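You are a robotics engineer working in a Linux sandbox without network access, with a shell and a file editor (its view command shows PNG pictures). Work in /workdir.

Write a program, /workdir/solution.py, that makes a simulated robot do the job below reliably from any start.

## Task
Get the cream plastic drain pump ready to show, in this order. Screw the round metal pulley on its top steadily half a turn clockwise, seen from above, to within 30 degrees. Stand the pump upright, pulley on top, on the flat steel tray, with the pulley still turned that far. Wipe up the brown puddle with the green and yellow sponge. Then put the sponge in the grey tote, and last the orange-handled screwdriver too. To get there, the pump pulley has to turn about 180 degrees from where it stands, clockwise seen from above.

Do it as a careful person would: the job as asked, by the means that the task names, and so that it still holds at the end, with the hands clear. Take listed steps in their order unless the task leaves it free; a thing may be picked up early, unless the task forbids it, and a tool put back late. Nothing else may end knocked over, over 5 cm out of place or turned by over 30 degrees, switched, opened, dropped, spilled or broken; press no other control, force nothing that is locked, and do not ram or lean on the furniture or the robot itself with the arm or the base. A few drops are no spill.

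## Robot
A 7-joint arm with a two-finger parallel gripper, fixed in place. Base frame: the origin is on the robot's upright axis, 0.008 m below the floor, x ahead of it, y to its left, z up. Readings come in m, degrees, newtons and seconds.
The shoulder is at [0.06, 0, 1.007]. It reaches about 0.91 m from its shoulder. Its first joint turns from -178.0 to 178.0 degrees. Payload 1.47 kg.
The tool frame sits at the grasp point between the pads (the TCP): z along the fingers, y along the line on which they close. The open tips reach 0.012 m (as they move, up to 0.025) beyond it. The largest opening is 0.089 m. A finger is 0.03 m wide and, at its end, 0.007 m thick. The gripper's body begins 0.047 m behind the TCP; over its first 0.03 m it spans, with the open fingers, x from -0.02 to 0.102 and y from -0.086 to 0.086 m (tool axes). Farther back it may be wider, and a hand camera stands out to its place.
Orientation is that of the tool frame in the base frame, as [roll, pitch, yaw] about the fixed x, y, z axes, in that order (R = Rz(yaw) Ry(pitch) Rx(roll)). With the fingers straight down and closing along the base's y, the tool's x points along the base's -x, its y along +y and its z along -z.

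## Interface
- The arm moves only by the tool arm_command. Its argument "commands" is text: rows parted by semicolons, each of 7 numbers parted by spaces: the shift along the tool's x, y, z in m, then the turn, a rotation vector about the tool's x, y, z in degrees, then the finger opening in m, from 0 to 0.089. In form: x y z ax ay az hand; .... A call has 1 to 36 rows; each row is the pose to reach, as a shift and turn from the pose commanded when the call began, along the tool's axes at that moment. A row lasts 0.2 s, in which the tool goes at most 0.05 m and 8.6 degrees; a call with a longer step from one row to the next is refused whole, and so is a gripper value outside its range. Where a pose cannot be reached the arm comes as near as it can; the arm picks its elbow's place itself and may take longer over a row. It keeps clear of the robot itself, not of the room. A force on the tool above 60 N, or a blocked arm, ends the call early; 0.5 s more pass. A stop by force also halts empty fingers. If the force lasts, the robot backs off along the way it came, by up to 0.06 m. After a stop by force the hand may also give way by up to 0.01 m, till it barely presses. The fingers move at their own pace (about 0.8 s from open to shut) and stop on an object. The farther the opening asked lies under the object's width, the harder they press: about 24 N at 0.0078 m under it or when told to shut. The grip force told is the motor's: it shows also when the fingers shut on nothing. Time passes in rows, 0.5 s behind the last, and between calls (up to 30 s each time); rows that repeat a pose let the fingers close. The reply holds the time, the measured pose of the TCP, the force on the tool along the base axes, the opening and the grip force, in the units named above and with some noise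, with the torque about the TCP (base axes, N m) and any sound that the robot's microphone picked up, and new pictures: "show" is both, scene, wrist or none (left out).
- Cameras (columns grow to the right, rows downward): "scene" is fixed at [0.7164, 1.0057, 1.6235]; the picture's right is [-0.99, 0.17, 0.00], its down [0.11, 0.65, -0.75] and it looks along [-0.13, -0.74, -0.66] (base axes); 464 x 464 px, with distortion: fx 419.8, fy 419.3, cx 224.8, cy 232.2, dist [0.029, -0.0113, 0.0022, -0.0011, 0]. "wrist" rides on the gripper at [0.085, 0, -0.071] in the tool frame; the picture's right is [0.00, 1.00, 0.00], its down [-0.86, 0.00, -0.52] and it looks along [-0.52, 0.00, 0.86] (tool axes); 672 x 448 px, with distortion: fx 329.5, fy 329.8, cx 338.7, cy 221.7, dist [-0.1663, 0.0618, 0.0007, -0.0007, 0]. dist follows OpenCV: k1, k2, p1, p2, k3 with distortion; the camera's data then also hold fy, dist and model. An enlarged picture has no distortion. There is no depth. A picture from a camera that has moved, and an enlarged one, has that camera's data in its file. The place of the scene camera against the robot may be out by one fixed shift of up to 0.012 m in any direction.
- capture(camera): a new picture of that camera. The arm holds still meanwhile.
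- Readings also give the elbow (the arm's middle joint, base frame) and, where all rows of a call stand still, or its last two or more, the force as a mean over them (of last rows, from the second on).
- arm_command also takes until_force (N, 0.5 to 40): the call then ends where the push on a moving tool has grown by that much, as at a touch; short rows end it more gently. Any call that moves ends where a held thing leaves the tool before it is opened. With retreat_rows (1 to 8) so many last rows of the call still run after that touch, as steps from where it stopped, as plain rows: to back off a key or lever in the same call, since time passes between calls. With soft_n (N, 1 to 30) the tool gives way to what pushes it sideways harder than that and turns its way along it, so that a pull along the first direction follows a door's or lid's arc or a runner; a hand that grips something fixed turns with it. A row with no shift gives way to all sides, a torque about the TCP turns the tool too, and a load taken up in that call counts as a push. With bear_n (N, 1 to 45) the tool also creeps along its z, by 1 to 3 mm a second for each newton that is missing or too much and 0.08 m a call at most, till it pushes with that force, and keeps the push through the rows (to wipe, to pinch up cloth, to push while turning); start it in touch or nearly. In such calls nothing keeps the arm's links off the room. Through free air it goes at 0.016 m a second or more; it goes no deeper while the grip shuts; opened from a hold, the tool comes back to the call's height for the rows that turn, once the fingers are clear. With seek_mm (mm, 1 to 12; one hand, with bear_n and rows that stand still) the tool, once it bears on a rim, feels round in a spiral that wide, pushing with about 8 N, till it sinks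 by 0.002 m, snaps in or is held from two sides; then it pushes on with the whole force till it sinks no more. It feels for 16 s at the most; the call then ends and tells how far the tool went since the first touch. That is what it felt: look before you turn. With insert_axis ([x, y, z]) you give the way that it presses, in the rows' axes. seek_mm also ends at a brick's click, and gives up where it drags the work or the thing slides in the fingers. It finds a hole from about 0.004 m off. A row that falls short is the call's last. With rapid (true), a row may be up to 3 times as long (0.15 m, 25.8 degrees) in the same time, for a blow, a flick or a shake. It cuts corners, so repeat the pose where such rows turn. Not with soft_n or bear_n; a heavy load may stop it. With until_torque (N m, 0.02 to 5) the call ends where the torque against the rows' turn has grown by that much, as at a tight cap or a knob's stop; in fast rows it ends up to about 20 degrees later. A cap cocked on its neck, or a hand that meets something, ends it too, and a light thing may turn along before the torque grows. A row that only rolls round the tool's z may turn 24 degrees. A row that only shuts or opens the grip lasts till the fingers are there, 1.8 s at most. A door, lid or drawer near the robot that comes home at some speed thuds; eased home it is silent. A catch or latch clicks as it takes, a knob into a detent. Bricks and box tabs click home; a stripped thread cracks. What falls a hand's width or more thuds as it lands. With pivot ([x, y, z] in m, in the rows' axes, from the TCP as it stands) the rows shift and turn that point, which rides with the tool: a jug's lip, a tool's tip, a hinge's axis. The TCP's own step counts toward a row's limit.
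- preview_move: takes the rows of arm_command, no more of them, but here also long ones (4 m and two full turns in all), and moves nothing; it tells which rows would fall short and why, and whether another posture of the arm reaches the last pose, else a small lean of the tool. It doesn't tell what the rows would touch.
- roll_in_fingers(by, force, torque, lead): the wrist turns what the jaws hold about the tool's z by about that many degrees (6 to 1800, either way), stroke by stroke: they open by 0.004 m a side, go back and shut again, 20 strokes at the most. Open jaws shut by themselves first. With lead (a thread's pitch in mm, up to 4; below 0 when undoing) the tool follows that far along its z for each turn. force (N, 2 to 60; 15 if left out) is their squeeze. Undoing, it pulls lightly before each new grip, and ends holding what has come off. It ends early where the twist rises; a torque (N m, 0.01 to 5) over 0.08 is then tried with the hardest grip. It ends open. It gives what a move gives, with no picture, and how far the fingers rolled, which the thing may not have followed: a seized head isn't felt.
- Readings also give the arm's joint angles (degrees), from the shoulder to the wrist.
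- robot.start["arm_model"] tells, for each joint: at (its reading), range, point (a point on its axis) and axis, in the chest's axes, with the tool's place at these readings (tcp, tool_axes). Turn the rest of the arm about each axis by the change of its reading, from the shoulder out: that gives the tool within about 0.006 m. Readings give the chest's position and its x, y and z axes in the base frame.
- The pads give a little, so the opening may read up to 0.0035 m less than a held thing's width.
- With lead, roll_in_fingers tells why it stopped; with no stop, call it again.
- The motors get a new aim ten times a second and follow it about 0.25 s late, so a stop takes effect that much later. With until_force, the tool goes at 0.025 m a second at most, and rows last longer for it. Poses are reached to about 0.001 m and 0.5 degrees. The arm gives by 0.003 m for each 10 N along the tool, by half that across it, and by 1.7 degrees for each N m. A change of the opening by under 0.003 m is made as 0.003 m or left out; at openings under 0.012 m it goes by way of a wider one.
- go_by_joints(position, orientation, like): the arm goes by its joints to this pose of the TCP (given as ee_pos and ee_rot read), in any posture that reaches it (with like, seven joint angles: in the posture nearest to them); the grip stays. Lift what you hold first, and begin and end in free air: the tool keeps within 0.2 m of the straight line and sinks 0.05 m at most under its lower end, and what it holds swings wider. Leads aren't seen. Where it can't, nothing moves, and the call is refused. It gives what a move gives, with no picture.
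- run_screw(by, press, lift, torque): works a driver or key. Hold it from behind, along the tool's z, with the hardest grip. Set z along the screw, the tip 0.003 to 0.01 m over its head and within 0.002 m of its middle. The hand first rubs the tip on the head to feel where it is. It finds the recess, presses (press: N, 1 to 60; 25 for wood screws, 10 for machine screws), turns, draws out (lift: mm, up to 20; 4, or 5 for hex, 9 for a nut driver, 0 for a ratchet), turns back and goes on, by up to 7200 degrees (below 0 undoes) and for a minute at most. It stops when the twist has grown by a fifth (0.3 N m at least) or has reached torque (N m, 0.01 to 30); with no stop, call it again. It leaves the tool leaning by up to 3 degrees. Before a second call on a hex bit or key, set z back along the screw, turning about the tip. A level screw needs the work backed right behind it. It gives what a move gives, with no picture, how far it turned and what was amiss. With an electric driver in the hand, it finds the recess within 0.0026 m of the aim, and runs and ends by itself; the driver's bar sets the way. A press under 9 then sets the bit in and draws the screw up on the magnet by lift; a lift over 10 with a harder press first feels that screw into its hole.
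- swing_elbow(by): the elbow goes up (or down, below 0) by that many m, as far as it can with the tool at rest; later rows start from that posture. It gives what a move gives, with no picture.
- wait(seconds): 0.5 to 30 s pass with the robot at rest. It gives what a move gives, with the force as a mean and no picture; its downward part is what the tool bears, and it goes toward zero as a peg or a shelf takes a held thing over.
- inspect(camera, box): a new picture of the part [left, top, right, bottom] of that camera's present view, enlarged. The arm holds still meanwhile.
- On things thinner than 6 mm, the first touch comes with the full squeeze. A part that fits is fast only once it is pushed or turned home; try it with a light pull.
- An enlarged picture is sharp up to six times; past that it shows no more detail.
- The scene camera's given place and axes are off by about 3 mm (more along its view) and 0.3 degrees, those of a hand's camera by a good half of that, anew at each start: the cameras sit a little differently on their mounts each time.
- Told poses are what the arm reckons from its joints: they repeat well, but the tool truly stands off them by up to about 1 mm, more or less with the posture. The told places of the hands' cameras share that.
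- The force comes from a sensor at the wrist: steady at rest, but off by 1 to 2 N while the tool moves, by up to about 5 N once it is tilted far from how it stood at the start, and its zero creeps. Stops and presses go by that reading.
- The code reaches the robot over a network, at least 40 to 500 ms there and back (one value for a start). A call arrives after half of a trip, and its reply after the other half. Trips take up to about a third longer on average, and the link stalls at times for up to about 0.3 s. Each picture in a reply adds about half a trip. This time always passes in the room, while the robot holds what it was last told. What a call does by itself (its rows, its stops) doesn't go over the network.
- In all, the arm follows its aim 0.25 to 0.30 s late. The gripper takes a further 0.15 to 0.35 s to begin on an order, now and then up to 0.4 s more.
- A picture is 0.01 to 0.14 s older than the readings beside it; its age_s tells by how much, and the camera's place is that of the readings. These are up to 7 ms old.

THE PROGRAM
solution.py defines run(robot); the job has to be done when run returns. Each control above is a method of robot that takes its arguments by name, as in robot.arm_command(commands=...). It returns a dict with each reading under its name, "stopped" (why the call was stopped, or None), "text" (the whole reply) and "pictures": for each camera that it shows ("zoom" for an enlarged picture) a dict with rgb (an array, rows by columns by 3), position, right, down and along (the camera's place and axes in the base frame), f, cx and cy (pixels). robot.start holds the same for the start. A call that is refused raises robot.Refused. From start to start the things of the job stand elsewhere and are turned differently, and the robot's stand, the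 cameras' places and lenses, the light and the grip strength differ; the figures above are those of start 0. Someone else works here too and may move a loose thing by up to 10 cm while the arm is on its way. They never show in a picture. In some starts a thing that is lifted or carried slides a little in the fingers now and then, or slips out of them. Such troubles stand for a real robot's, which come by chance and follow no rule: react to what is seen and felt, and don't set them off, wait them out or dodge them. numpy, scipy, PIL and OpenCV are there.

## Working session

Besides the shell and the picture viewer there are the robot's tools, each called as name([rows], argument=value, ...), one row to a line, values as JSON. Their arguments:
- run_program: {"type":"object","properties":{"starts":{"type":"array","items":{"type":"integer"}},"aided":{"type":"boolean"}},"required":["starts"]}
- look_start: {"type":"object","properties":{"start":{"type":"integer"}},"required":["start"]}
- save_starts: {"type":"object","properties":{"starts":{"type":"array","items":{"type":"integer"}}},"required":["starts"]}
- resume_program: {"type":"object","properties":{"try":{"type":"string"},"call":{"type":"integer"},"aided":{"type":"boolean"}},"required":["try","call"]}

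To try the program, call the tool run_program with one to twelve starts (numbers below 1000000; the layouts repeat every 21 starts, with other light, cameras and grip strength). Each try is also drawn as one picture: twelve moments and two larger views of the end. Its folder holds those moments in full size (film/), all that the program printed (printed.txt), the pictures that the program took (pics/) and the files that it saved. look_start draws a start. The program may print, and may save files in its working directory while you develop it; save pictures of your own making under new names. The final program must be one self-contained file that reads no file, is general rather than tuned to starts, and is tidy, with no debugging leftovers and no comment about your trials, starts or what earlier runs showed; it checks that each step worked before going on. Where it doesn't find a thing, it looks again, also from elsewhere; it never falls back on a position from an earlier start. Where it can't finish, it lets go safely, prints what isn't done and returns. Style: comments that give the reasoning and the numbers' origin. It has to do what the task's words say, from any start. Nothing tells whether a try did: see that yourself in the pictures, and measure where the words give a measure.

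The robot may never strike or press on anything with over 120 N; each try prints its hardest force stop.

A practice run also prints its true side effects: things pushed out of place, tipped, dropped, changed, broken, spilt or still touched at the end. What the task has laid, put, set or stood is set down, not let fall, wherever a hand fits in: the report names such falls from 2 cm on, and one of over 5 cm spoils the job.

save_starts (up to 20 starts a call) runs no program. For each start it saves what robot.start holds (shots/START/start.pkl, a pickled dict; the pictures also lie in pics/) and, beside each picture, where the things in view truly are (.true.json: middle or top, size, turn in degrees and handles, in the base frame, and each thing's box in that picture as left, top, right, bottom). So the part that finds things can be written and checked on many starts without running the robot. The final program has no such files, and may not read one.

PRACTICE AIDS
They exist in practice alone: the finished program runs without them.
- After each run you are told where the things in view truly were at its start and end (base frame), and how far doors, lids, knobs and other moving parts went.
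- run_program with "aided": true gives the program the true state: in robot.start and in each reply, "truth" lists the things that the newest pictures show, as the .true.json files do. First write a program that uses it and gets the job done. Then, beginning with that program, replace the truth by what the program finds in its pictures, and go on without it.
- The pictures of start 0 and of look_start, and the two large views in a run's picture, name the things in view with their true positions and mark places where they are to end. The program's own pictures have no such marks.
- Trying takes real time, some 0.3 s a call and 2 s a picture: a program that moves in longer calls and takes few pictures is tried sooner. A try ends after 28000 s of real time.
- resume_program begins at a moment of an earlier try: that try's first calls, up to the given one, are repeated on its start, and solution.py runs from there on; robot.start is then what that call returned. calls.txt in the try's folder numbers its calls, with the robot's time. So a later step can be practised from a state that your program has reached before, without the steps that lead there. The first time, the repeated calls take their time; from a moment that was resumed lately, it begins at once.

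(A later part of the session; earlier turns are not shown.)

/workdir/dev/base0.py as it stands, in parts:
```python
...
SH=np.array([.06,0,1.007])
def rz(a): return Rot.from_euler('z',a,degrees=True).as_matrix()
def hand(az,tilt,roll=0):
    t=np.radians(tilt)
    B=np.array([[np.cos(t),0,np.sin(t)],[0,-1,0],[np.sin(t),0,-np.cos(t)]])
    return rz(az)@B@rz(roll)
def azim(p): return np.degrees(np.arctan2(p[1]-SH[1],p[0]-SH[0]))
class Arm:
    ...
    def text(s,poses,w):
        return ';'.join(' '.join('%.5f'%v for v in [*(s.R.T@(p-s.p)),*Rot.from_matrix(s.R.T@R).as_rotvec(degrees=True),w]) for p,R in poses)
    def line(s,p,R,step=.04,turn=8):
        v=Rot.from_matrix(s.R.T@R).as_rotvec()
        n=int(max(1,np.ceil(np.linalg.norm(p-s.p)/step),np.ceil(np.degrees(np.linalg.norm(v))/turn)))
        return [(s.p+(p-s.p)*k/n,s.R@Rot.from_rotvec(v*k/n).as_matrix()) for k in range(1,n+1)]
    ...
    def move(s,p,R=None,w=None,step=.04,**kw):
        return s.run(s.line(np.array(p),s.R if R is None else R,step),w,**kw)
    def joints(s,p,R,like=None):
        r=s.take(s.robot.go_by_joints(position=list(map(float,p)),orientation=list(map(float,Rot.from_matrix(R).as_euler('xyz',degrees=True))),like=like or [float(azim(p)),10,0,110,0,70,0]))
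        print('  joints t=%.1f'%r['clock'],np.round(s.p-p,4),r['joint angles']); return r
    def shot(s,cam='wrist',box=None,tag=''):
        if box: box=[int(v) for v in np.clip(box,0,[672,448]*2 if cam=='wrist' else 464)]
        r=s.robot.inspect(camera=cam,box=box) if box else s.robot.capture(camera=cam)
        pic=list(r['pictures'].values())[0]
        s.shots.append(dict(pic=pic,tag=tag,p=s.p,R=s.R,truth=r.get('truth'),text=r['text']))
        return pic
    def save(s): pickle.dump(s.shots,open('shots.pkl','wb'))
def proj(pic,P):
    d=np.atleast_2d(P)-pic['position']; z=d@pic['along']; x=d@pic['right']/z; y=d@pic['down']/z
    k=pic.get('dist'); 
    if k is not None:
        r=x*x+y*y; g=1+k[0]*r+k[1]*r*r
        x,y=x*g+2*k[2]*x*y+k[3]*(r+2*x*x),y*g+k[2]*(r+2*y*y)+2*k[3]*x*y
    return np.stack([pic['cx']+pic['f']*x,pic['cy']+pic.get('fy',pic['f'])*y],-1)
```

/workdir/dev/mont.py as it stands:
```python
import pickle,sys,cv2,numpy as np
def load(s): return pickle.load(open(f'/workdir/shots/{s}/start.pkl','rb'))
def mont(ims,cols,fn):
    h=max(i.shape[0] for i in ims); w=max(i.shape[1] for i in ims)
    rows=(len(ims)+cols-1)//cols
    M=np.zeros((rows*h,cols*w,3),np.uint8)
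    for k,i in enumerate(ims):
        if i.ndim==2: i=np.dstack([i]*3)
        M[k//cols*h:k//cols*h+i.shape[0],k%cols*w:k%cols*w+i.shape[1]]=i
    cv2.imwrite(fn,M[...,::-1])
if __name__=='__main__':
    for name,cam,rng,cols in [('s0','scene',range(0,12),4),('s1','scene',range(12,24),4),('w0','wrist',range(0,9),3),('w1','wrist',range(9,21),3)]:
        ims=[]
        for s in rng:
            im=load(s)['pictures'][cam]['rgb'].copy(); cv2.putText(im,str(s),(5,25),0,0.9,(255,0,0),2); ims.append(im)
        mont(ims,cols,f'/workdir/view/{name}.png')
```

```bash
cd /workdir; ls -R runs/004_start0; cut -c1-330 runs/004_start0/printed.txt | head -12; cat runs/004_start0/calls.txt | cut -c1-120 | head; python3 - <<'E'
import sys,pickle; sys.path.insert(0,'dev')
from mont import *
S=pickle.load(open('runs/004_start0/shots.pkl','rb'))
mont([s['pic']['rgb'] for s in S],3,'view/a.png')
E
```

```text
runs/004_start0:
calls.txt
film
film.png
pics
printed.txt
shots.pkl
solution.py

runs/004_start0/film:
00_0s.png
01_0s.png
02_5s.png
03_5s.png
04_9s.png
05_9s.png
06_18s.png
07_18s.png
08_21s.png
09_21s.png
10_24s.png
11_24s.png

runs/004_start0/pics:
000_scene.json
000_scene.png
000_wrist.json
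000_wrist.png
002_wrist.json
002_wrist.png
003_zoom.json
003_zoom.png
010_wrist.json
010_wrist.png
011_scene.json
011_scene.png
012_zoom.json
012_zoom.png
013_zoom.json
013_zoom.png
018_wrist.json
018_wrist.png
019_zoom.json
019_zoom.png
020_scene.json
020_scene.png
021_zoom.json
021_zoom.png
  joints t=3.6 [0.     0.0006 0.0004] [1.5, 3.0, 9.1, 86.1, -0.5, 60.2, 0.4]
taken
{'position': array([0.6863, 0.1127, 1.3121]), 'right': array([ 0.1749, -0.9846, -0.0025]), 'down': array([-0.9846, -0.1749,  0.0044]), 'along': array([-0.0048,  0.0017, -1.    ]), 'f': 628.9, 'cx': 334.8, 'cy': 462.5, 'age_s': 0.041, 'rgb': (448, 672, 3)}
1.91 times; it has an f, cx and cy of its own
{'stopped': None, 'text': 'would fall short: row 2 (row 2: the arm is stretched; short by 0.03 m and 18.0 degrees; no clear posture reaches the last pose from here; it does with the tool turned by [5.0, -30.0, 0.0] degrees about the base axes)', 'would fall short': 'row 2 (row 2: the arm is stretched; short by 0.03 m and 18.0 de
{'stopped': None, 'text': 'would fall short: row 2 (row 2: the arm is stretched; short by 0.017 m and 7.0 degrees; no clear posture reaches the last pose from here; it does with the tool turned by [5.0, -30.0, 0.0] degrees about the base axes)', 'would fall short': 'row 2 (row 2: the arm is stretched; short by 0.017 m and 7.0 de
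{'stopped': None, 'text': 'would fall short: row 2 (row 2: the arm is stretched; short by 0.007 m and 2.0 degrees; no clear posture reaches the last pose from here; it does with the tool turned by [3.0, -15.0, 0.0] degrees about the base axes)', 'would fall short': 'row 2 (row 2: the arm is stretched; short by 0.007 m and 2.0 de
{'stopped': None, 'text': 'every row is in reach', 'every row is in reach': '', 'truth': [{'name': 'pump pulley', 'centre': [0.834, 0.139, 0.892], 'handles': [[0.834, 0.139, 0.894]], 'moves': 'turns', 'axis': [0.0, 0.0, 1.0], 'pivot': [0.834, 0.139, 0.768], 'now': 0.0, 'shut_open': [0.0, 360.0]}, {'name': 'drain pump', 'centre':
  move t=8.6 err [ 0.0011 -0.0013  0.0009] 0.2 None F [0.1, 0.1, 0.2] T [0.01, 0.05, -0.01] w 0.0887 0.0 [4.7, 34.2, 7.3, 77.7, -6.4, 37.1, 3.5]
clock: 8.6
ee_pos: [0.7957, 0.1306, 0.9929]
ee_rot: [-180.0, -31.2, 10.1]
1 3.6 s go_by_joints
2 3.8 s capture
3 4.2 s inspect
4 4.7 s preview_move
5 5.0 s preview_move
6 5.3 s preview_move
7 5.6 s preview_move
8 8.6 s arm_command
9 8.8 s capture
10 9.2 s capture
```

View /workdir/view/a.png

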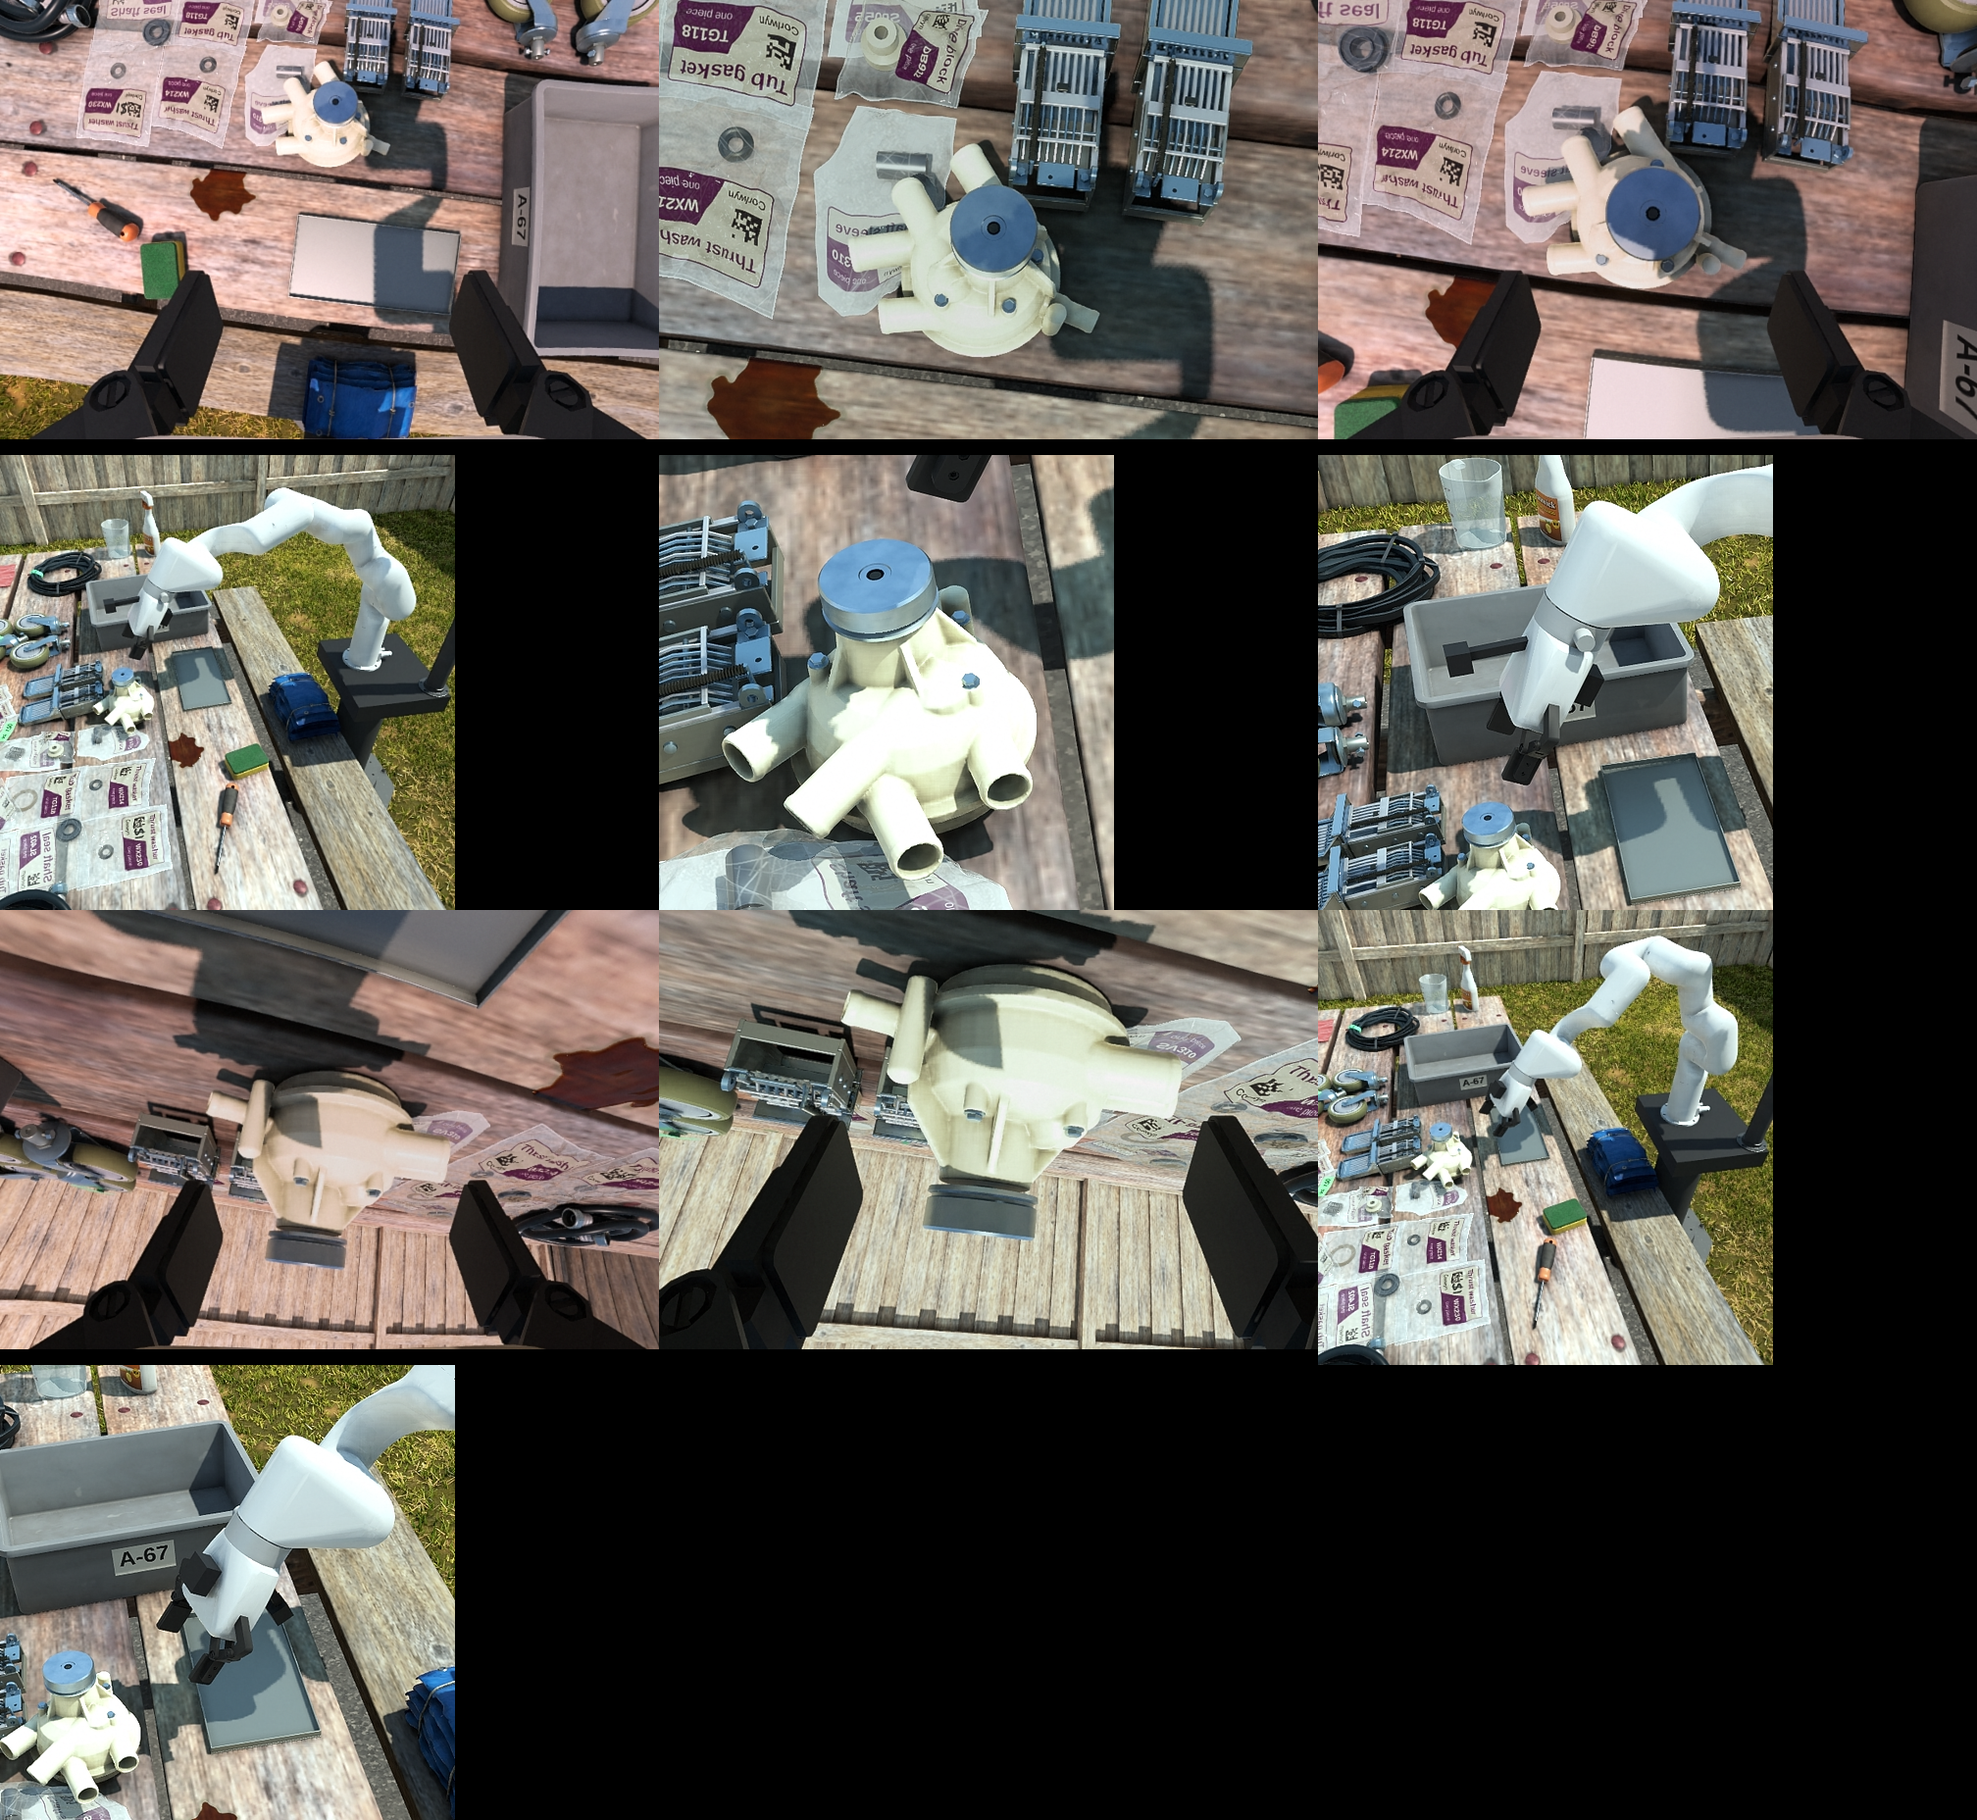

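```bash
cd /workdir; cat >> dev/base0.py <<'E'
def stretch(p,R):
    z=R[:,2]; d=p-.2468*z-SH; al=d@z
    return float(np.hypot(al,np.linalg.norm(d-al*z)-.076))
def tr(r): return {t['name']:t for t in r['truth']}
E
python3 - <<'E'
import sys; sys.path.insert(0,'dev')
from base0 import *
for r in (.79,.82,.845,.87,.89):
    print(r,[(t,max([a for a in range(90) if stretch(np.array([.06+r,0,.89]),hand(a,t))<.64]or[-1])) for t in (35,40,45,50,55,60,70,80)])
E
cat dev/base0.py > solution.py; cat >> solution.py <<'E'
def run(robot):
    a=Arm(robot)
    T=tr(robot.start)
    c=np.array(T['pump pulley']['centre']); az=azim(c); tab=T['drain pump']['foot_top_z'][0]
    a.joints(SH+rz(az)@[.6,0,.2],hand(az,31))
    for r in np.arange(.865,.89,.003):
        p=SH+rz(az)@[r,0,-.2]; R=hand(az,45)
        print(round(stretch(p,R),4),robot.preview_move(commands=a.text([(p,R)],.089))['text'][:100])
    g=c+[0,0,.014]; tilt=50
    a.move(g+[0,0,.06],hand(az+30,tilt),.08)
    a.move(g,hand(az+30,tilt),step=.02)
    for k in range(3):
        a.run([(g,hand(az+30,tilt))],.05)
        if k==0:
            s=a.shot('scene'); u,v=proj(s,c)[0]; a.shot('scene',box=[u-35,v-35,u+35,v+35]); a.shot()
        r=a.run([(g,hand(az+30-4*i,tilt)) for i in range(1,16)])
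        t=tr(r); print(t['pump pulley']['now'],t['pump pulley']['centre'],t['drain pump']['yaw'])
        a.run([(a.p,a.R)],.075)
        if k<2: a.run([(g,hand(az-30+7.5*i,tilt)) for i in range(1,9)])
        t=tr(a.r); print(t['pump pulley']['now'],t['pump pulley']['centre'],t['drain pump']['yaw'])
    a.move(g,hand(az,tilt))
    r=robot.wait(seconds=1); print(r['contact_force'],r['wrist_torque'])
    a.run([(a.p,a.R)],.04)
    a.move(g+[0,0,.06],step=.01)
    r=robot.wait(seconds=1); print(r['contact_force'],r['wrist_torque'],tr(r)['drain pump'],tr(r)['pump pulley'])
    s=a.shot('scene'); u,v=proj(s,c)[0]; a.shot('scene',box=[u-45,v-45,u+45,v+45])
    q=np.array(T['steel tray inside']['top']); q[2]=g[2]
    a.move(q+[0,0,.06],step=.02)
    print(tr(a.r)['drain pump'],tr(a.r)['pump pulley'])
    a.shot()
    a.move(q+[0,0,-.01],step=.005,until_force=3)
    print(a.r['text'],tr(a.r)['drain pump'])
    a.run([(a.p,a.R)],.08)
    a.move(q+[0,0,.1],step=.02)
    print(tr(a.r)['drain pump'])
    a.shot()
    s=a.shot('scene'); u,v=proj(s,q-[0,0,.1])[0]; a.shot('scene',box=[u-45,v-45,u+45,v+45])
    a.save()
E
```

```text
0.79 [(35, 50), (40, 54), (45, 57), (50, 59), (55, 60), (60, 61), (70, 62), (80, 62)]
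0.82 [(35, 33), (40, 40), (45, 45), (50, 48), (55, 51), (60, 52), (70, 54), (80, 54)]
0.845 [(35, -1), (40, 22), (45, 31), (50, 37), (55, 40), (60, 43), (70, 46), (80, 46)]
0.87 [(35, -1), (40, -1), (45, -1), (50, 18), (55, 26), (60, 30), (70, 35), (80, 36)]
0.89 [(35, -1), (40, -1), (45, -1), (50, -1), (55, -1), (60, -1), (70, 16), (80, 20)]
```

run_program(starts=[0], aided=true)

```text
start 0: the program ran to its end; ended at 64 s after 41 calls; force stops 0; side effects: sponge was laid on the spill, not wiped over it; picture: runs/005_start0/film.png
truly, at the start (base frame, m): pump pulley middle [0.834, 0.139, 0.892], turned to 0.0 degrees (shut 0.0, open 360.0); drain pump middle [0.845, 0.154, 0.823], turned 93.0 degrees; steel tray inside top [0.618, 0.031, 0.77], turned -177.0 degrees; sponge middle [0.545, 0.387, 0.784]; sale box top [0.758, -0.312, 0.772], turned -172.0 degrees; cross screwdriver middle [0.627, 0.547, 0.783], turned 70.0 degrees
truly, at the end (base frame, m): pump pulley middle [0.62, 0.032, 0.894], turned to -175.4 degrees (shut 0.0, open 360.0); drain pump middle [0.632, 0.046, 0.825], turned 89.0 degrees; sponge middle [0.545, 0.387, 0.784]; sale box top [0.758, -0.312, 0.772], turned -172.0 degrees; cross screwdriver middle [0.627, 0.547, 0.783], turned 70.0 degrees; steel tray middle [0.618, 0.031, 0.773], turned -177.0 degrees; sale box middle [0.758, -0.312, 0.828], turned -172.0 degrees; shaft sleeve bag middle [0.877, 0.249, 0.779], turned 93.0 degrees
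truly, parts that move: pump pulley turns from 0 (shut) to 360 (open) degrees: 0 at the start, -175.4 to 0 on the way, -175.4 at the end; seventy-five cent push bar slides from 0 (shut) to 58 (open) mm: -0 at the start, -0 to -0 on the way, -0 at the end; fifty cent push bar slides from 0 (shut) to 58 (open) mm: -0 at the start, -0 to -0 on the way, -0 at the end; caster stem turns from 0 (shut) to 360 (open) degrees: -0 at the start, -0 to -0 on the way, -0 at the end
move t=49.4 err [ 0.0007 -0.0008  0.0001] 0.1 None F [0.5, -0.2, -4.3] T [0.04, 0.08, 0.03] w 0.0585 24.0 [23.3, 40.4, -14.1, 84.4, 34.7, 7.0, -26.0]
[0.5, 0.0, -4.6] [0.03, 0.05, 0.02] {'name': 'drain pump', 'centre': [0.848, 0.153, 0.882], 'size': [0.212, 0.164, 0.11], 'yaw': 87.0, 'tilt': 0, 'foot_top_z': [0.827, 0.937]} {'name': 'pump pulley', 'centre': [0.835, 0.139, 0.952], 'handles': [[0.835, 0.139, 0.953]], 'moves': 'turns', 'axis': [0.0, 0.0, 1.0], 'pivot': [0.835, 0.139, 0.827], 'now': -174.0, 'shut_open': [0.0, 360.0]}
  move t=55.3 err [-0.001  -0.0012 -0.0004] 0.1 None F [0.5, 0.4, -4.8] T [0.01, 0.04, -0.01] w 0.0585 23.9 [-78.2, 13.4, 90.2, 139.6, 43.4, -14.7, -51.8]
{'name': 'drain pump', 'centre': [0.63, 0.045, 0.881], 'size': [0.212, 0.164, 0.11], 'yaw': 87.0, 'tilt': 0, 'foot_top_z': [0.826, 0.937]} {'name': 'pump pulley', 'centre': [0.618, 0.031, 0.951], 'handles': [[0.618, 0.031, 0.952]], 'moves': 'turns', 'axis': [0.0, 0.0, 1.0], 'pivot': [0.618, 0.031, 0.826], 'now': -174.0, 'shut_open': [0.0, 360.0]}
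  move t=59.2 err [0.0006 0.0001 0.0129] 0.2 stopped in row 14: the force on the tool changed by as much as was asked; the commanded pose now lies on the row's line, as far along as the tool got F [0.5, 0.1, -3.8] T [0.06, 0.0, 0.01] w 0.0585 24.0 [-60.6, 28.4, 74.8, 140.1, 41.5, -28.8, -58.4]
clock: 59.2
ee_pos: [0.6186, 0.0311, 0.9089]
ee_rot: [179.9, -50.3, 10.2]
contact_force: [0.5, 0.1, -3.8]
wrist_torque: [0.06, 0.0, 0.01]
width: 0.0585
finger_force: 24.0
joint angles: [-60.6, 28.4, 74.8, 140.1, 41.5, -28.8, -58.4]
elbow: [0.1791, -0.1069, 1.258]
joints allow a turn about the tool's z of: [310.0, -280.0]
chest position: [0.0001, -0.0001, 1.0071]
chest axes: [[1.0, 0.0, -0.0001], [0.0, 1.0, 0.0], [0.0001, 0.0, 1.0]]
stopped in row 14: the force on the tool changed by as much as was asked; the commanded pose now lies on the row's line, as far along as the tool got {'name': 'drain pump', 'centre': [0.632, 0.047, 0.825], 'size': [0.212, 0.164, 0.11], 'yaw': 89.0, 'tilt': 0, 'foot_top_z': [0.769, 0.88]}
  move t=60.6 err [ 0.0001 -0.0001  0.0001] 0.0 None F [0.6, 0.1, 0.0] T [0.05, 0.07, 0.01] w 0.08 0.1 [-60.6, 28.4, 74.8, 140.0, 41.5, -28.7, -58.4]
  move t=62.6 err [ 0.0003  0.0004 -0.0006] 0.1 None F [0.4, -0.2, -0.1] T [0.08, 0.03, 0.04] w 0.08 0.1 [-120.8, 6.3, 131.3, 136.8, 49.1, -4.5, -52.4]
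{'name': 'drain pump', 'centre': [0.632, 0.046, 0.825], 'size': [0.212, 0.164, 0.11], 'yaw': 89.0, 'tilt': 0, 'foot_top_z': [0.77, 0.88]}
```

```bash
cd /workdir; cut -c1-190 runs/005_start0/printed.txt | head -34; python3 - <<'E'
import sys,pickle; sys.path.insert(0,'dev')
from mont import *
S=pickle.load(open('runs/005_start0/shots.pkl','rb'))
mont([s['pic']['rgb'][:448,(104 if s['pic']['rgb'].shape[1]>500 else 0):][:,:464] for s in S],3,'view/a.png')
for t in S[-2]['truth']:
    if 'sale' in t['name']: print(t)
E
```

```text
  joints t=3.6 [0.0002 0.0003 0.0001] [0.6, 2.9, 10.0, 86.2, -0.5, 60.0, 0.1]
0.6417 every row is in reach
0.6446 every row is in reach
0.6476 every row is in reach
0.6506 every row is in reach
0.6536 would fall short: row 1 (row 1: the arm is stretched; short by 0.008 m and 0.0 degrees; no clear pos
0.6565 would fall short: row 1 (row 1: the arm is stretched; short by 0.012 m and 0.0 degrees; no clear pos
0.6595 would fall short: row 1 (row 1: the arm is stretched; short by 0.016 m and 0.0 degrees; no clear pos
0.6625 would fall short: row 1 (row 1: the arm is stretched; short by 0.022 m and 1.0 degrees; no clear pos
0.6655 would fall short: row 1 (row 1: the arm is stretched; short by 0.026 m and 1.0 degrees; no clear pos
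  move t=9.3 err [ 0.0003 -0.0005  0.0011] 0.6 None F [0.9, -0.1, -0.2] T [0.06, 0.09, 0.07] w 0.08 0.0 [-12.3, 44.2, 27.8, 77.6, 26.8, 22.1, -60.1]
  move t=11.7 err [-0.0002 -0.0008 -0.0005] 0.1 None F [0.6, -0.1, 0.3] T [0.03, 0.1, 0.07] w 0.08 0.0 [-13.9, 50.0, 30.8, 79.0, 27.7, 16.9, -65.6]
  move t=13.3 err [ 0.0005 -0.0008  0.0009] 0.5 None F [0.6, -1.0, 1.8] T [0.09, 0.18, 0.08] w 0.0587 19.8 [-13.4, 49.9, 30.1, 78.5, 27.2, 17.5, -65.1]
  move t=18.4 err [ 0.0001 -0.0002  0.0014] 0.4 None F [-0.8, 0.2, 4.6] T [-0.26, 0.04, -0.08] w 0.0587 19.9 [52.0, 64.8, -57.4, 78.3, 35.3, 18.2, 24.6]
-56.8 [0.834, 0.14, 0.892] 90.0
  move t=20.2 err [-0.0004  0.     -0.0003] 0.0 None F [0.2, 0.1, 0.3] T [0.08, 0.07, 0.0] w 0.0752 0.0 [52.2, 64.8, -57.4, 78.4, 35.2, 18.1, 24.7]
  move t=22.9 err [ 0.0001  0.0003 -0.0012] 0.5 None F [0.6, -0.2, 0.1] T [0.06, 0.09, 0.07] w 0.0752 0.0 [-15.4, 50.8, 32.9, 79.3, 25.1, 16.1, -64.4]
-56.8 [0.833, 0.14, 0.892] 90.0
  move t=24.7 err [ 0.0003  0.0001 -0.0012] 0.1 None F [1.0, -0.1, 0.3] T [-0.1, -0.03, 0.09] w 0.0585 22.9 [-14.8, 50.5, 32.2, 79.2, 24.9, 16.2, -63.7]
  move t=28.4 err [-0.0001 -0.0001 -0.0005] 0.1 None F [0.0, 0.6, -0.7] T [0.01, 0.04, -0.02] w 0.0585 23.9 [51.7, 64.3, -56.6, 78.4, 34.1, 18.1, 25.7]
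-110.7 [0.833, 0.141, 0.892] 84.0
  move t=30.1 err [0.0001 0.0001 0.0012] 0.0 None F [0.3, 0.2, 0.0] T [0.05, 0.05, -0.01] w 0.0747 0.2 [51.7, 64.2, -56.6, 78.3, 34.0, 18.2, 25.6]
  move t=33.2 err [-0.0008  0.0013 -0.0017] 0.3 None F [0.5, -0.1, 0.0] T [0.05, 0.08, 0.06] w 0.0747 0.1 [-13.5, 49.9, 30.4, 79.2, 28.7, 16.7, -66.1]
-110.9 [0.832, 0.141, 0.892] 84.0
  move t=34.8 err [ 0.0002 -0.0007  0.0011] 0.3 None F [0.0, 0.1, 1.5] T [0.4, 0.06, 0.1] w 0.0587 19.6 [-13.1, 49.6, 29.6, 78.7, 28.2, 17.3, -65.4]
  move t=38.6 err [ 0.0001 -0.0006  0.0016] 0.5 None F [-0.7, 0.1, 3.4] T [0.01, 0.04, -0.06] w 0.0587 19.9 [52.4, 65.1, -57.7, 78.5, 36.1, 17.8, 24.4]
-171.9 [0.834, 0.14, 0.892] 85.0
  move t=40.9 err [ 0.0001  0.0002 -0.0021] 0.4 None F [0.4, 0.3, 0.2] T [0.06, 0.08, -0.03] w 0.0752 0.0 [52.1, 65.1, -57.5, 78.2, 36.0, 18.3, 24.3]
-171.9 [0.834, 0.14, 0.892] 85.0
  move t=43.3 err [-0.0002  0.0007  0.0001] 0.4 None F [0.6, 0.1, 0.1] T [0.05, 0.08, 0.0] w 0.0752 0.0 [18.4, 45.3, -6.2, 85.4, 34.3, -0.8, -28.2]
[0.5, 0.1, 0.1] [0.06, 0.07, 0.01]
  move t=46.6 err [-0.0002  0.0007  0.0004] 0.3 None F [0.5, -0.8, 2.5] T [0.1, 0.35, 0.04] w 0.0585 23.9 [18.0, 45.2, -5.6, 85.5, 34.2, -0.8, -28.6]
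  move t=49.4 err [ 0.0007 -0.0008  0.0001] 0.1 None F [0.5, -0.2, -4.3] T [0.04, 0.08, 0.03] w 0.0585 24.0 [23.3, 40.4, -14.1, 84.4, 34.7, 7.0, -26.0]
[0.5, 0.0, -4.6] [0.03, 0.05, 0.02] {'name': 'drain pump', 'centre': [0.848, 0.153, 0.882], 'size': [0.212, 0.164, 0.11], 'yaw': 87.0, 'tilt': 0, 'foot_top_z': [0.827, 0.937]} {'name': 'pump
{'name': 'sale box', 'top': [0.758, -0.312, 0.772], 'size': [0.365, 0.265], 'yaw': -172.0}
{'name': 'sale box', 'centre': [0.758, -0.312, 0.828], 'size': [0.4, 0.3, 0.12], 'yaw': -172.0, 'tilt': 0, 'foot_top_z': [0.768, 0.888]}
```

View /workdir/view/a.png

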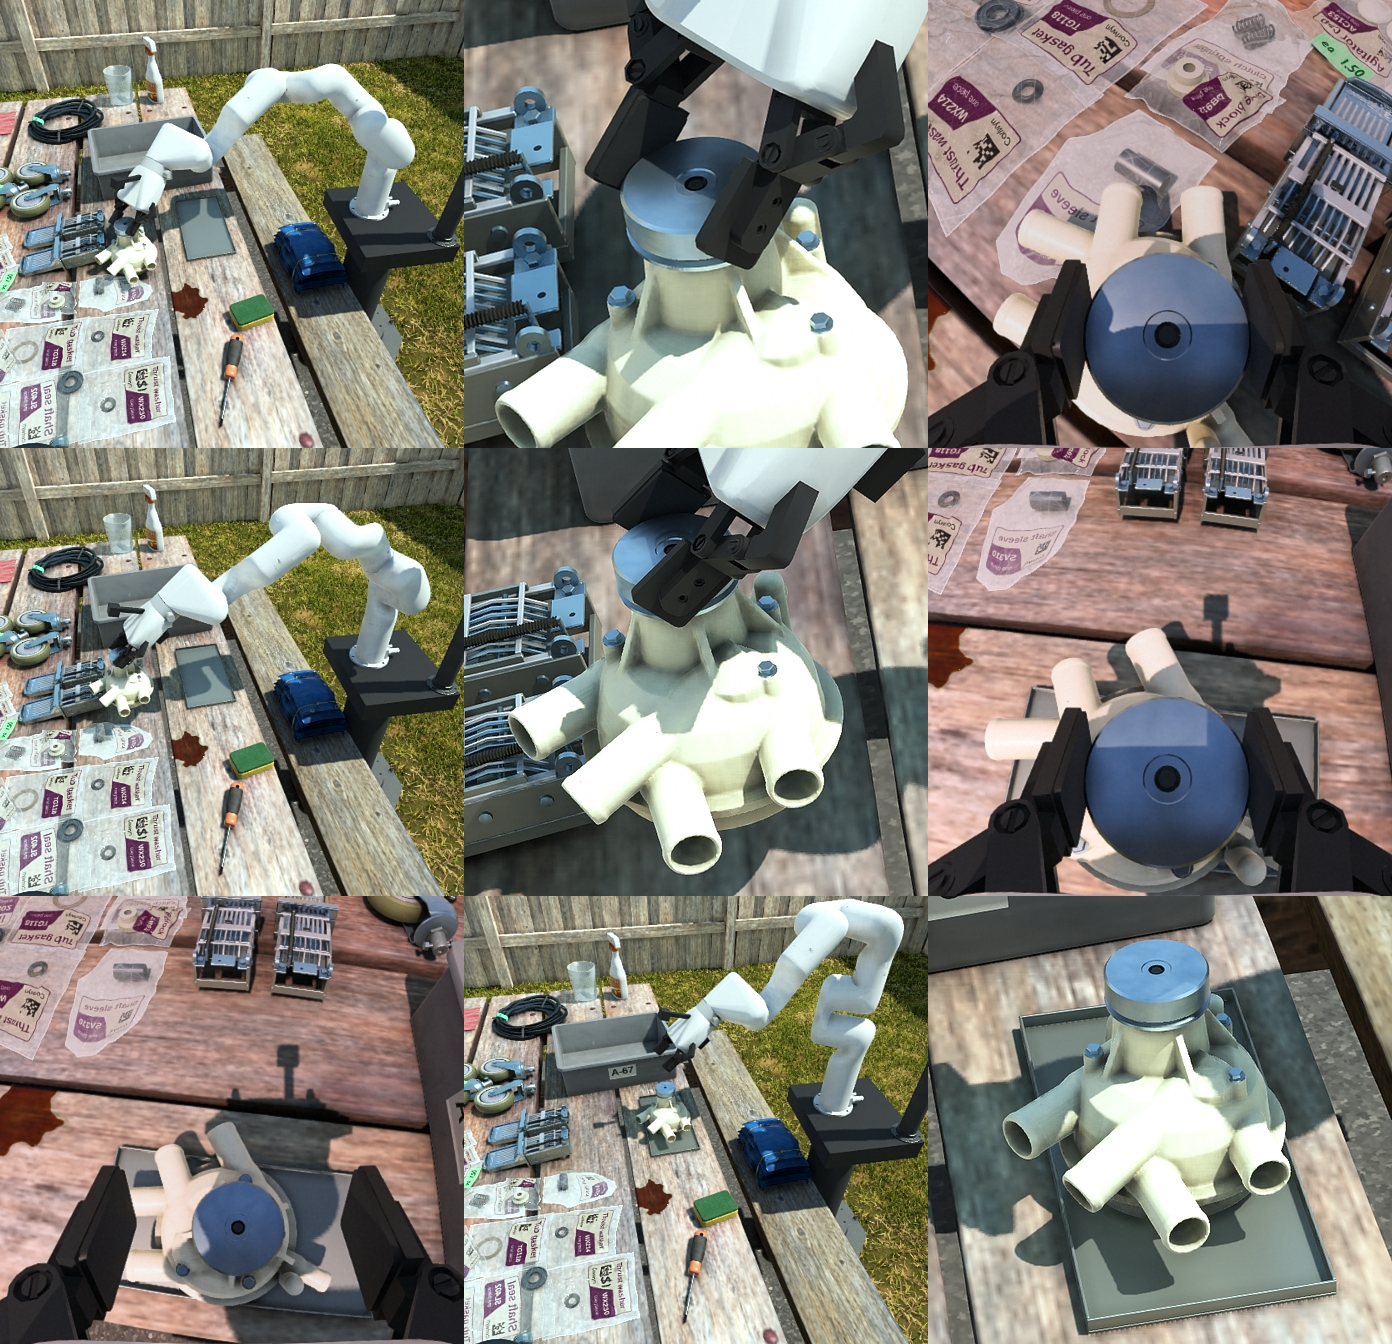

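```bash
cd /workdir; cat dev/base0.py > solution.py; cat >> solution.py <<'E'
def run(robot):
    a=Arm(robot)
    T=tr(robot.start)
    cam=robot.start['pictures']['scene']['position']
    p=np.array([.62,.33,1.12])
    a.joints(p,hand(azim(p),31))
    v=cam-p; v/=np.linalg.norm(v)
    z=np.array([1,0,-.5]); z-=v*(z@v); z/=np.linalg.norm(z)
    v=cam-(p-z*.07); v/=np.linalg.norm(v); z-=v*(z@v); z/=np.linalg.norm(z)
    R=np.stack([np.cross(-v,z),-v,z],1)
    for roll,w in ((0,.035),(-90,.089),(-90,.05),(-90,.03)):
        a.move(p,R@rz(roll),w); a.run([(a.p,a.R)]*3)
        s=robot.start['pictures']['scene']; u,vv=proj(s,a.p-a.R[:,2]*.1)[0]; a.shot('scene',box=[u-75,vv-75,u+75,vv+75],tag='hand')
    sp=T['sponge']; c=np.array(sp['centre']); k=np.array(sp['corners']); d=k[2]-k[1]; yaw=np.degrees(np.arctan2(d[1],d[0])); tab=T['drain pump']['foot_top_z'][0]
    R=hand(yaw,20)
    a.move([c[0],c[1],tab+.15],R,.089)
    a.shot()
    print(tr(a.r)['sponge'])
    g=np.array([c[0],c[1],tab+.034])-rz(yaw)@[.004,0,0]
    a.move(g,R,step=.02)
    a.run([(a.p,a.R)],.048)
    a.shot()
    print(tr(a.r)['sponge'])
    a.move(g+[0,0,.05]); print(tr(a.r)['sponge'])
    q=np.array([.69,.23,tab+.05]); R=hand(15,20)
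    a.move(q,R)
    a.move(q-[0,0,.03],step=.005,until_force=3)
    print(a.p[2]-tab,tr(a.r)['sponge'])
    for i in range(3):
        a.move(a.p-[0,0,.001]); print(a.p[2]-tab)
    zz=a.p[2]
    for i in range(2):
        a.move([.65,.40,zz],R,step=.015)
        print(tr(a.r)['sponge'])
        s=robot.start['pictures']['scene']; u,vv=proj(s,[.68,.3,tab])[0]; a.shot('scene',box=[u-50,vv-50,u+50,vv+50])
        a.move([.69,.2,zz],R,step=.015)
        a.shot('scene',box=[u-50,vv-50,u+50,vv+50])
    a.move([.62,.3,tab+.2])
    a.shot()
    a.save()
E
```

```text
(no output)
```

run_program(starts=[0], aided=true)

```text
start 0: the program ran to its end; ended at 55 s after 34 calls; force stops 0; side effects: sponge is still touched; picture: runs/006_start0/film.png
truly, at the start (base frame, m): pump pulley middle [0.834, 0.139, 0.892], turned to 0.0 degrees (shut 0.0, open 360.0); drain pump middle [0.845, 0.154, 0.823], turned 93.0 degrees; steel tray inside top [0.618, 0.031, 0.77], turned -177.0 degrees; sponge middle [0.545, 0.387, 0.784]; sale box top [0.758, -0.312, 0.772], turned -172.0 degrees; cross screwdriver middle [0.627, 0.547, 0.783], turned 70.0 degrees
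truly, at the end (base frame, m): pump pulley middle [0.834, 0.139, 0.892], turned to 0.0 degrees (shut 0.0, open 360.0); drain pump middle [0.845, 0.154, 0.823], turned 93.0 degrees; steel tray inside top [0.617, 0.024, 0.77], turned -177.0 degrees; sponge middle [0.626, 0.299, 0.944]; cross screwdriver middle [0.627, 0.547, 0.783], turned 70.0 degrees; thrust washer bag middle [0.865, 0.396, 0.771], turned 93.0 degrees; steel tray middle [0.617, 0.024, 0.773], turned -177.0 degrees; shaft sleeve bag middle [0.877, 0.249, 0.779], turned 93.0 degrees; thrust washer bag middle [0.846, 0.546, 0.771], turned 93.0 degrees; drive block bag middle [1.024, 0.248, 0.78], turned 93.0 degrees
truly, parts that move: pump pulley turns from 0 (shut) to 360 (open) degrees: 0 at the start, 0 to 0 on the way, 0 at the end; seventy-five cent push bar slides from 0 (shut) to 58 (open) mm: -0 at the start, -0 to -0 on the way, -0 at the end; fifty cent push bar slides from 0 (shut) to 58 (open) mm: -0 at the start, -0 to -0 on the way, -0 at the end
e t=28.1 err [-0.0001 -0.0006 -0.0018] 0.2 None F [0.0, 0.0, -0.2] T [0.03, 0.01, 0.0] w 0.0495 5.1 [39.5, 25.3, 0.7, 109.6, -19.2, 28.3, 41.6]
{'name': 'sponge', 'centre': [0.545, 0.387, 0.828], 'corners': [[0.495, 0.407, 0.816], [0.51, 0.347, 0.815], [0.595, 0.368, 0.815], [0.58, 0.428, 0.816]], 'top_z': 0.845}
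  move t=30.8 err [0.0006 0.0016 0.0001] 0.2 None F [0.2, 0.2, 0.2] T [-0.01, 0.06, -0.01] w 0.0495 5.4 [16.0, 37.1, 5.0, 97.4, -10.7, 26.0, 13.4]
  move t=32.7 err [0.0003 0.0001 0.017 ] 0.0 stopped in row 6: the force on the tool changed by as much as was asked; the commanded pose now lies on the row's line, as far along as the tool got F [0.3, 0.5, 1.2] T [-0.01, 0.04, -0.01] w 0.05 5.4 [16.1, 38.3, 4.7, 97.8, -10.9, 24.3, 13.6]
0.03700000000000003 {'name': 'sponge', 'centre': [0.695, 0.233, 0.784], 'corners': [[0.644, 0.251, 0.772], [0.66, 0.192, 0.771], [0.745, 0.214, 0.772], [0.729, 0.274, 0.772]], 'top_z': 0.8}
  move t=33.8 err [-0.0001  0.0001  0.0006] 0.0 None F [0.2, 0.5, 1.7] T [0.0, 0.02, -0.01] w 0.05 5.4 [16.1, 38.4, 4.6, 97.8, -11.0, 24.3, 13.6]
0.036599999999999966
  move t=34.9 err [ 0.0002 -0.0001  0.0001] 0.1 None F [0.3, 0.2, 2.4] T [0.01, 0.05, 0.01] w 0.05 5.7 [16.1, 38.5, 4.6, 97.8, -11.0, 24.1, 13.6]
0.035699999999999954
  move t=35.8 err [0.0001 0.0001 0.0006] 0.0 None F [0.0, 0.2, 3.0] T [0.0, 0.04, 0.0] w 0.05 5.8 [16.1, 38.6, 4.6, 97.8, -11.0, 24.1, 13.6]
0.0353
  move t=39.0 err [ 0.0001 -0.0017 -0.0003] 0.3 None F [0.0, -1.2, 2.9] T [-0.08, 0.0, -0.02] w 0.05 5.9 [34.9, 46.4, 0.5, 83.2, -13.9, 32.3, 30.7]
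{'name': 'sponge', 'centre': [0.654, 0.4, 0.784], 'corners': [[0.604, 0.417, 0.796], [0.619, 0.358, 0.772], [0.705, 0.382, 0.772], [0.689, 0.44, 0.796]], 'top_z': 0.8}
  move t=43.0 err [-0.0013  0.0042 -0.0005] 0.6 None F [-0.2, 2.1, 3.4] T [0.04, 0.02, 0.0] w 0.05 6.0 [12.4, 37.0, 6.0, 100.9, -9.3, 22.4, 9.5]
  move t=47.1 err [ 0.0021 -0.0047 -0.0011] 0.3 None F [0.4, -1.7, 3.4] T [-0.04, 0.01, -0.01] w 0.05 6.3 [34.8, 46.5, 0.2, 83.1, -13.3, 32.3, 30.1]
{'name': 'sponge', 'centre': [0.656, 0.396, 0.784], 'corners': [[0.606, 0.414, 0.796], [0.621, 0.355, 0.771], [0.707, 0.378, 0.771], [0.691, 0.437, 0.796]], 'top_z': 0.8}
  move t=51.1 err [-0.0022  0.0041 -0.0005] 0.3 None F [0.3, 0.8, 3.0] T [0.13, 0.06, 0.03] w 0.05 6.1 [13.2, 36.8, 5.2, 101.0, -9.3, 22.5, 9.6]
  move t=54.2 err [ 0.0021 -0.0023 -0.0021] 0.2 None F [0.4, 0.3, -0.4] T [-0.02, 0.06, -0.02] w 0.0495 5.2 [23.3, 19.1, 6.6, 99.2, -10.2, 43.0, 20.4]
```

```bash
cd /workdir; cut -c1-190 runs/006_start0/printed.txt | sed -n 10,15p; python3 - <<'E'
import sys,pickle; sys.path.insert(0,'dev')
from mont import *
from base0 import *
S=pickle.load(open('runs/006_start0/shots.pkl','rb'))
ims=[]
for i,s in enumerate(S[:4]):
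    ax=s['R'][:,0 if i==0 else 1]
    U,V=np.meshgrid(np.arange(-.12,.15,.0006),np.arange(-.26,.04,.0006))
    P=s['p']+U[...,None]*ax+V[...,None]*s['R'][:,2]
    m=proj(s['pic'],P.reshape(-1,3)).reshape(*U.shape,2).astype('f4')
    im=cv2.remap(s['pic']['rgb'],m[...,0],m[...,1],1)
    for u in np.arange(-.1,.11,.05):
        x=int((u+.12)/.0006); cv2.line(im,(x,0),(x,999),(255,0,0),1); cv2.putText(im,'%.2f'%u,(x,12),0,.4,(255,255,0))
    for v in np.arange(-.25,.01,.05):
        y=int((v+.26)/.0006); cv2.line(im,(0,y),(999,y),(255,0,0),1); cv2.putText(im,'%.2f'%v,(0,y),0,.4,(255,255,0))
    ims.append(im)
ims+=[cv2.resize(s['pic']['rgb'],(450,int(450*s['pic']['rgb'].shape[0]/s['pic']['rgb'].shape[1])),interpolation=cv2.INTER_AREA) for s in (S[5],S[6],S[7],S[-1])]
mont(ims,4,'view/a.png')
E
```

```text
  move t=22.2 err [-0.0015  0.0021  0.0009] 0.4 None F [0.2, 0.1, 0.2] T [0.01, 0.05, 0.0] w 0.0887 0.1 [38.4, 20.0, 2.7, 105.2, -15.4, 38.0, 37.5]
{'name': 'sponge', 'centre': [0.545, 0.387, 0.784], 'corners': [[0.494, 0.405, 0.771], [0.509, 0.347, 0.785], [0.596, 0.369, 0.797], [0.581, 0.427, 0.785]], 'top_z': 0.799}
  move t=24.6 err [ 0.0012 -0.0006 -0.0005] 0.2 None F [0.1, -0.2, 0.3] T [0.05, 0.03, 0.02] w 0.0887 0.1 [40.7, 30.9, -1.2, 110.0, -21.4, 22.4, 44.3]
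  move t=26.4 err [-0.0006  0.0004  0.002 ] 0.1 None F [-1.0, -0.5, 3.1] T [0.02, 0.0, 0.01] w 0.05 6.1 [40.7, 30.7, -1.1, 110.0, -21.4, 22.4, 44.3]
{'name': 'sponge', 'centre': [0.546, 0.388, 0.784], 'corners': [[0.495, 0.407, 0.771], [0.51, 0.347, 0.771], [0.596, 0.369, 0.771], [0.581, 0.428, 0.771]], 'top_z': 0.8}
  move t=28.1 err [-0.0001 -0.0006 -0.0018] 0.2 None F [0.0, 0.0, -0.2] T [0.03, 0.01, 0.0] w 0.0495 5.1 [39.5, 25.3, 0.7, 109.6, -19.2, 28.3, 41.6]
```

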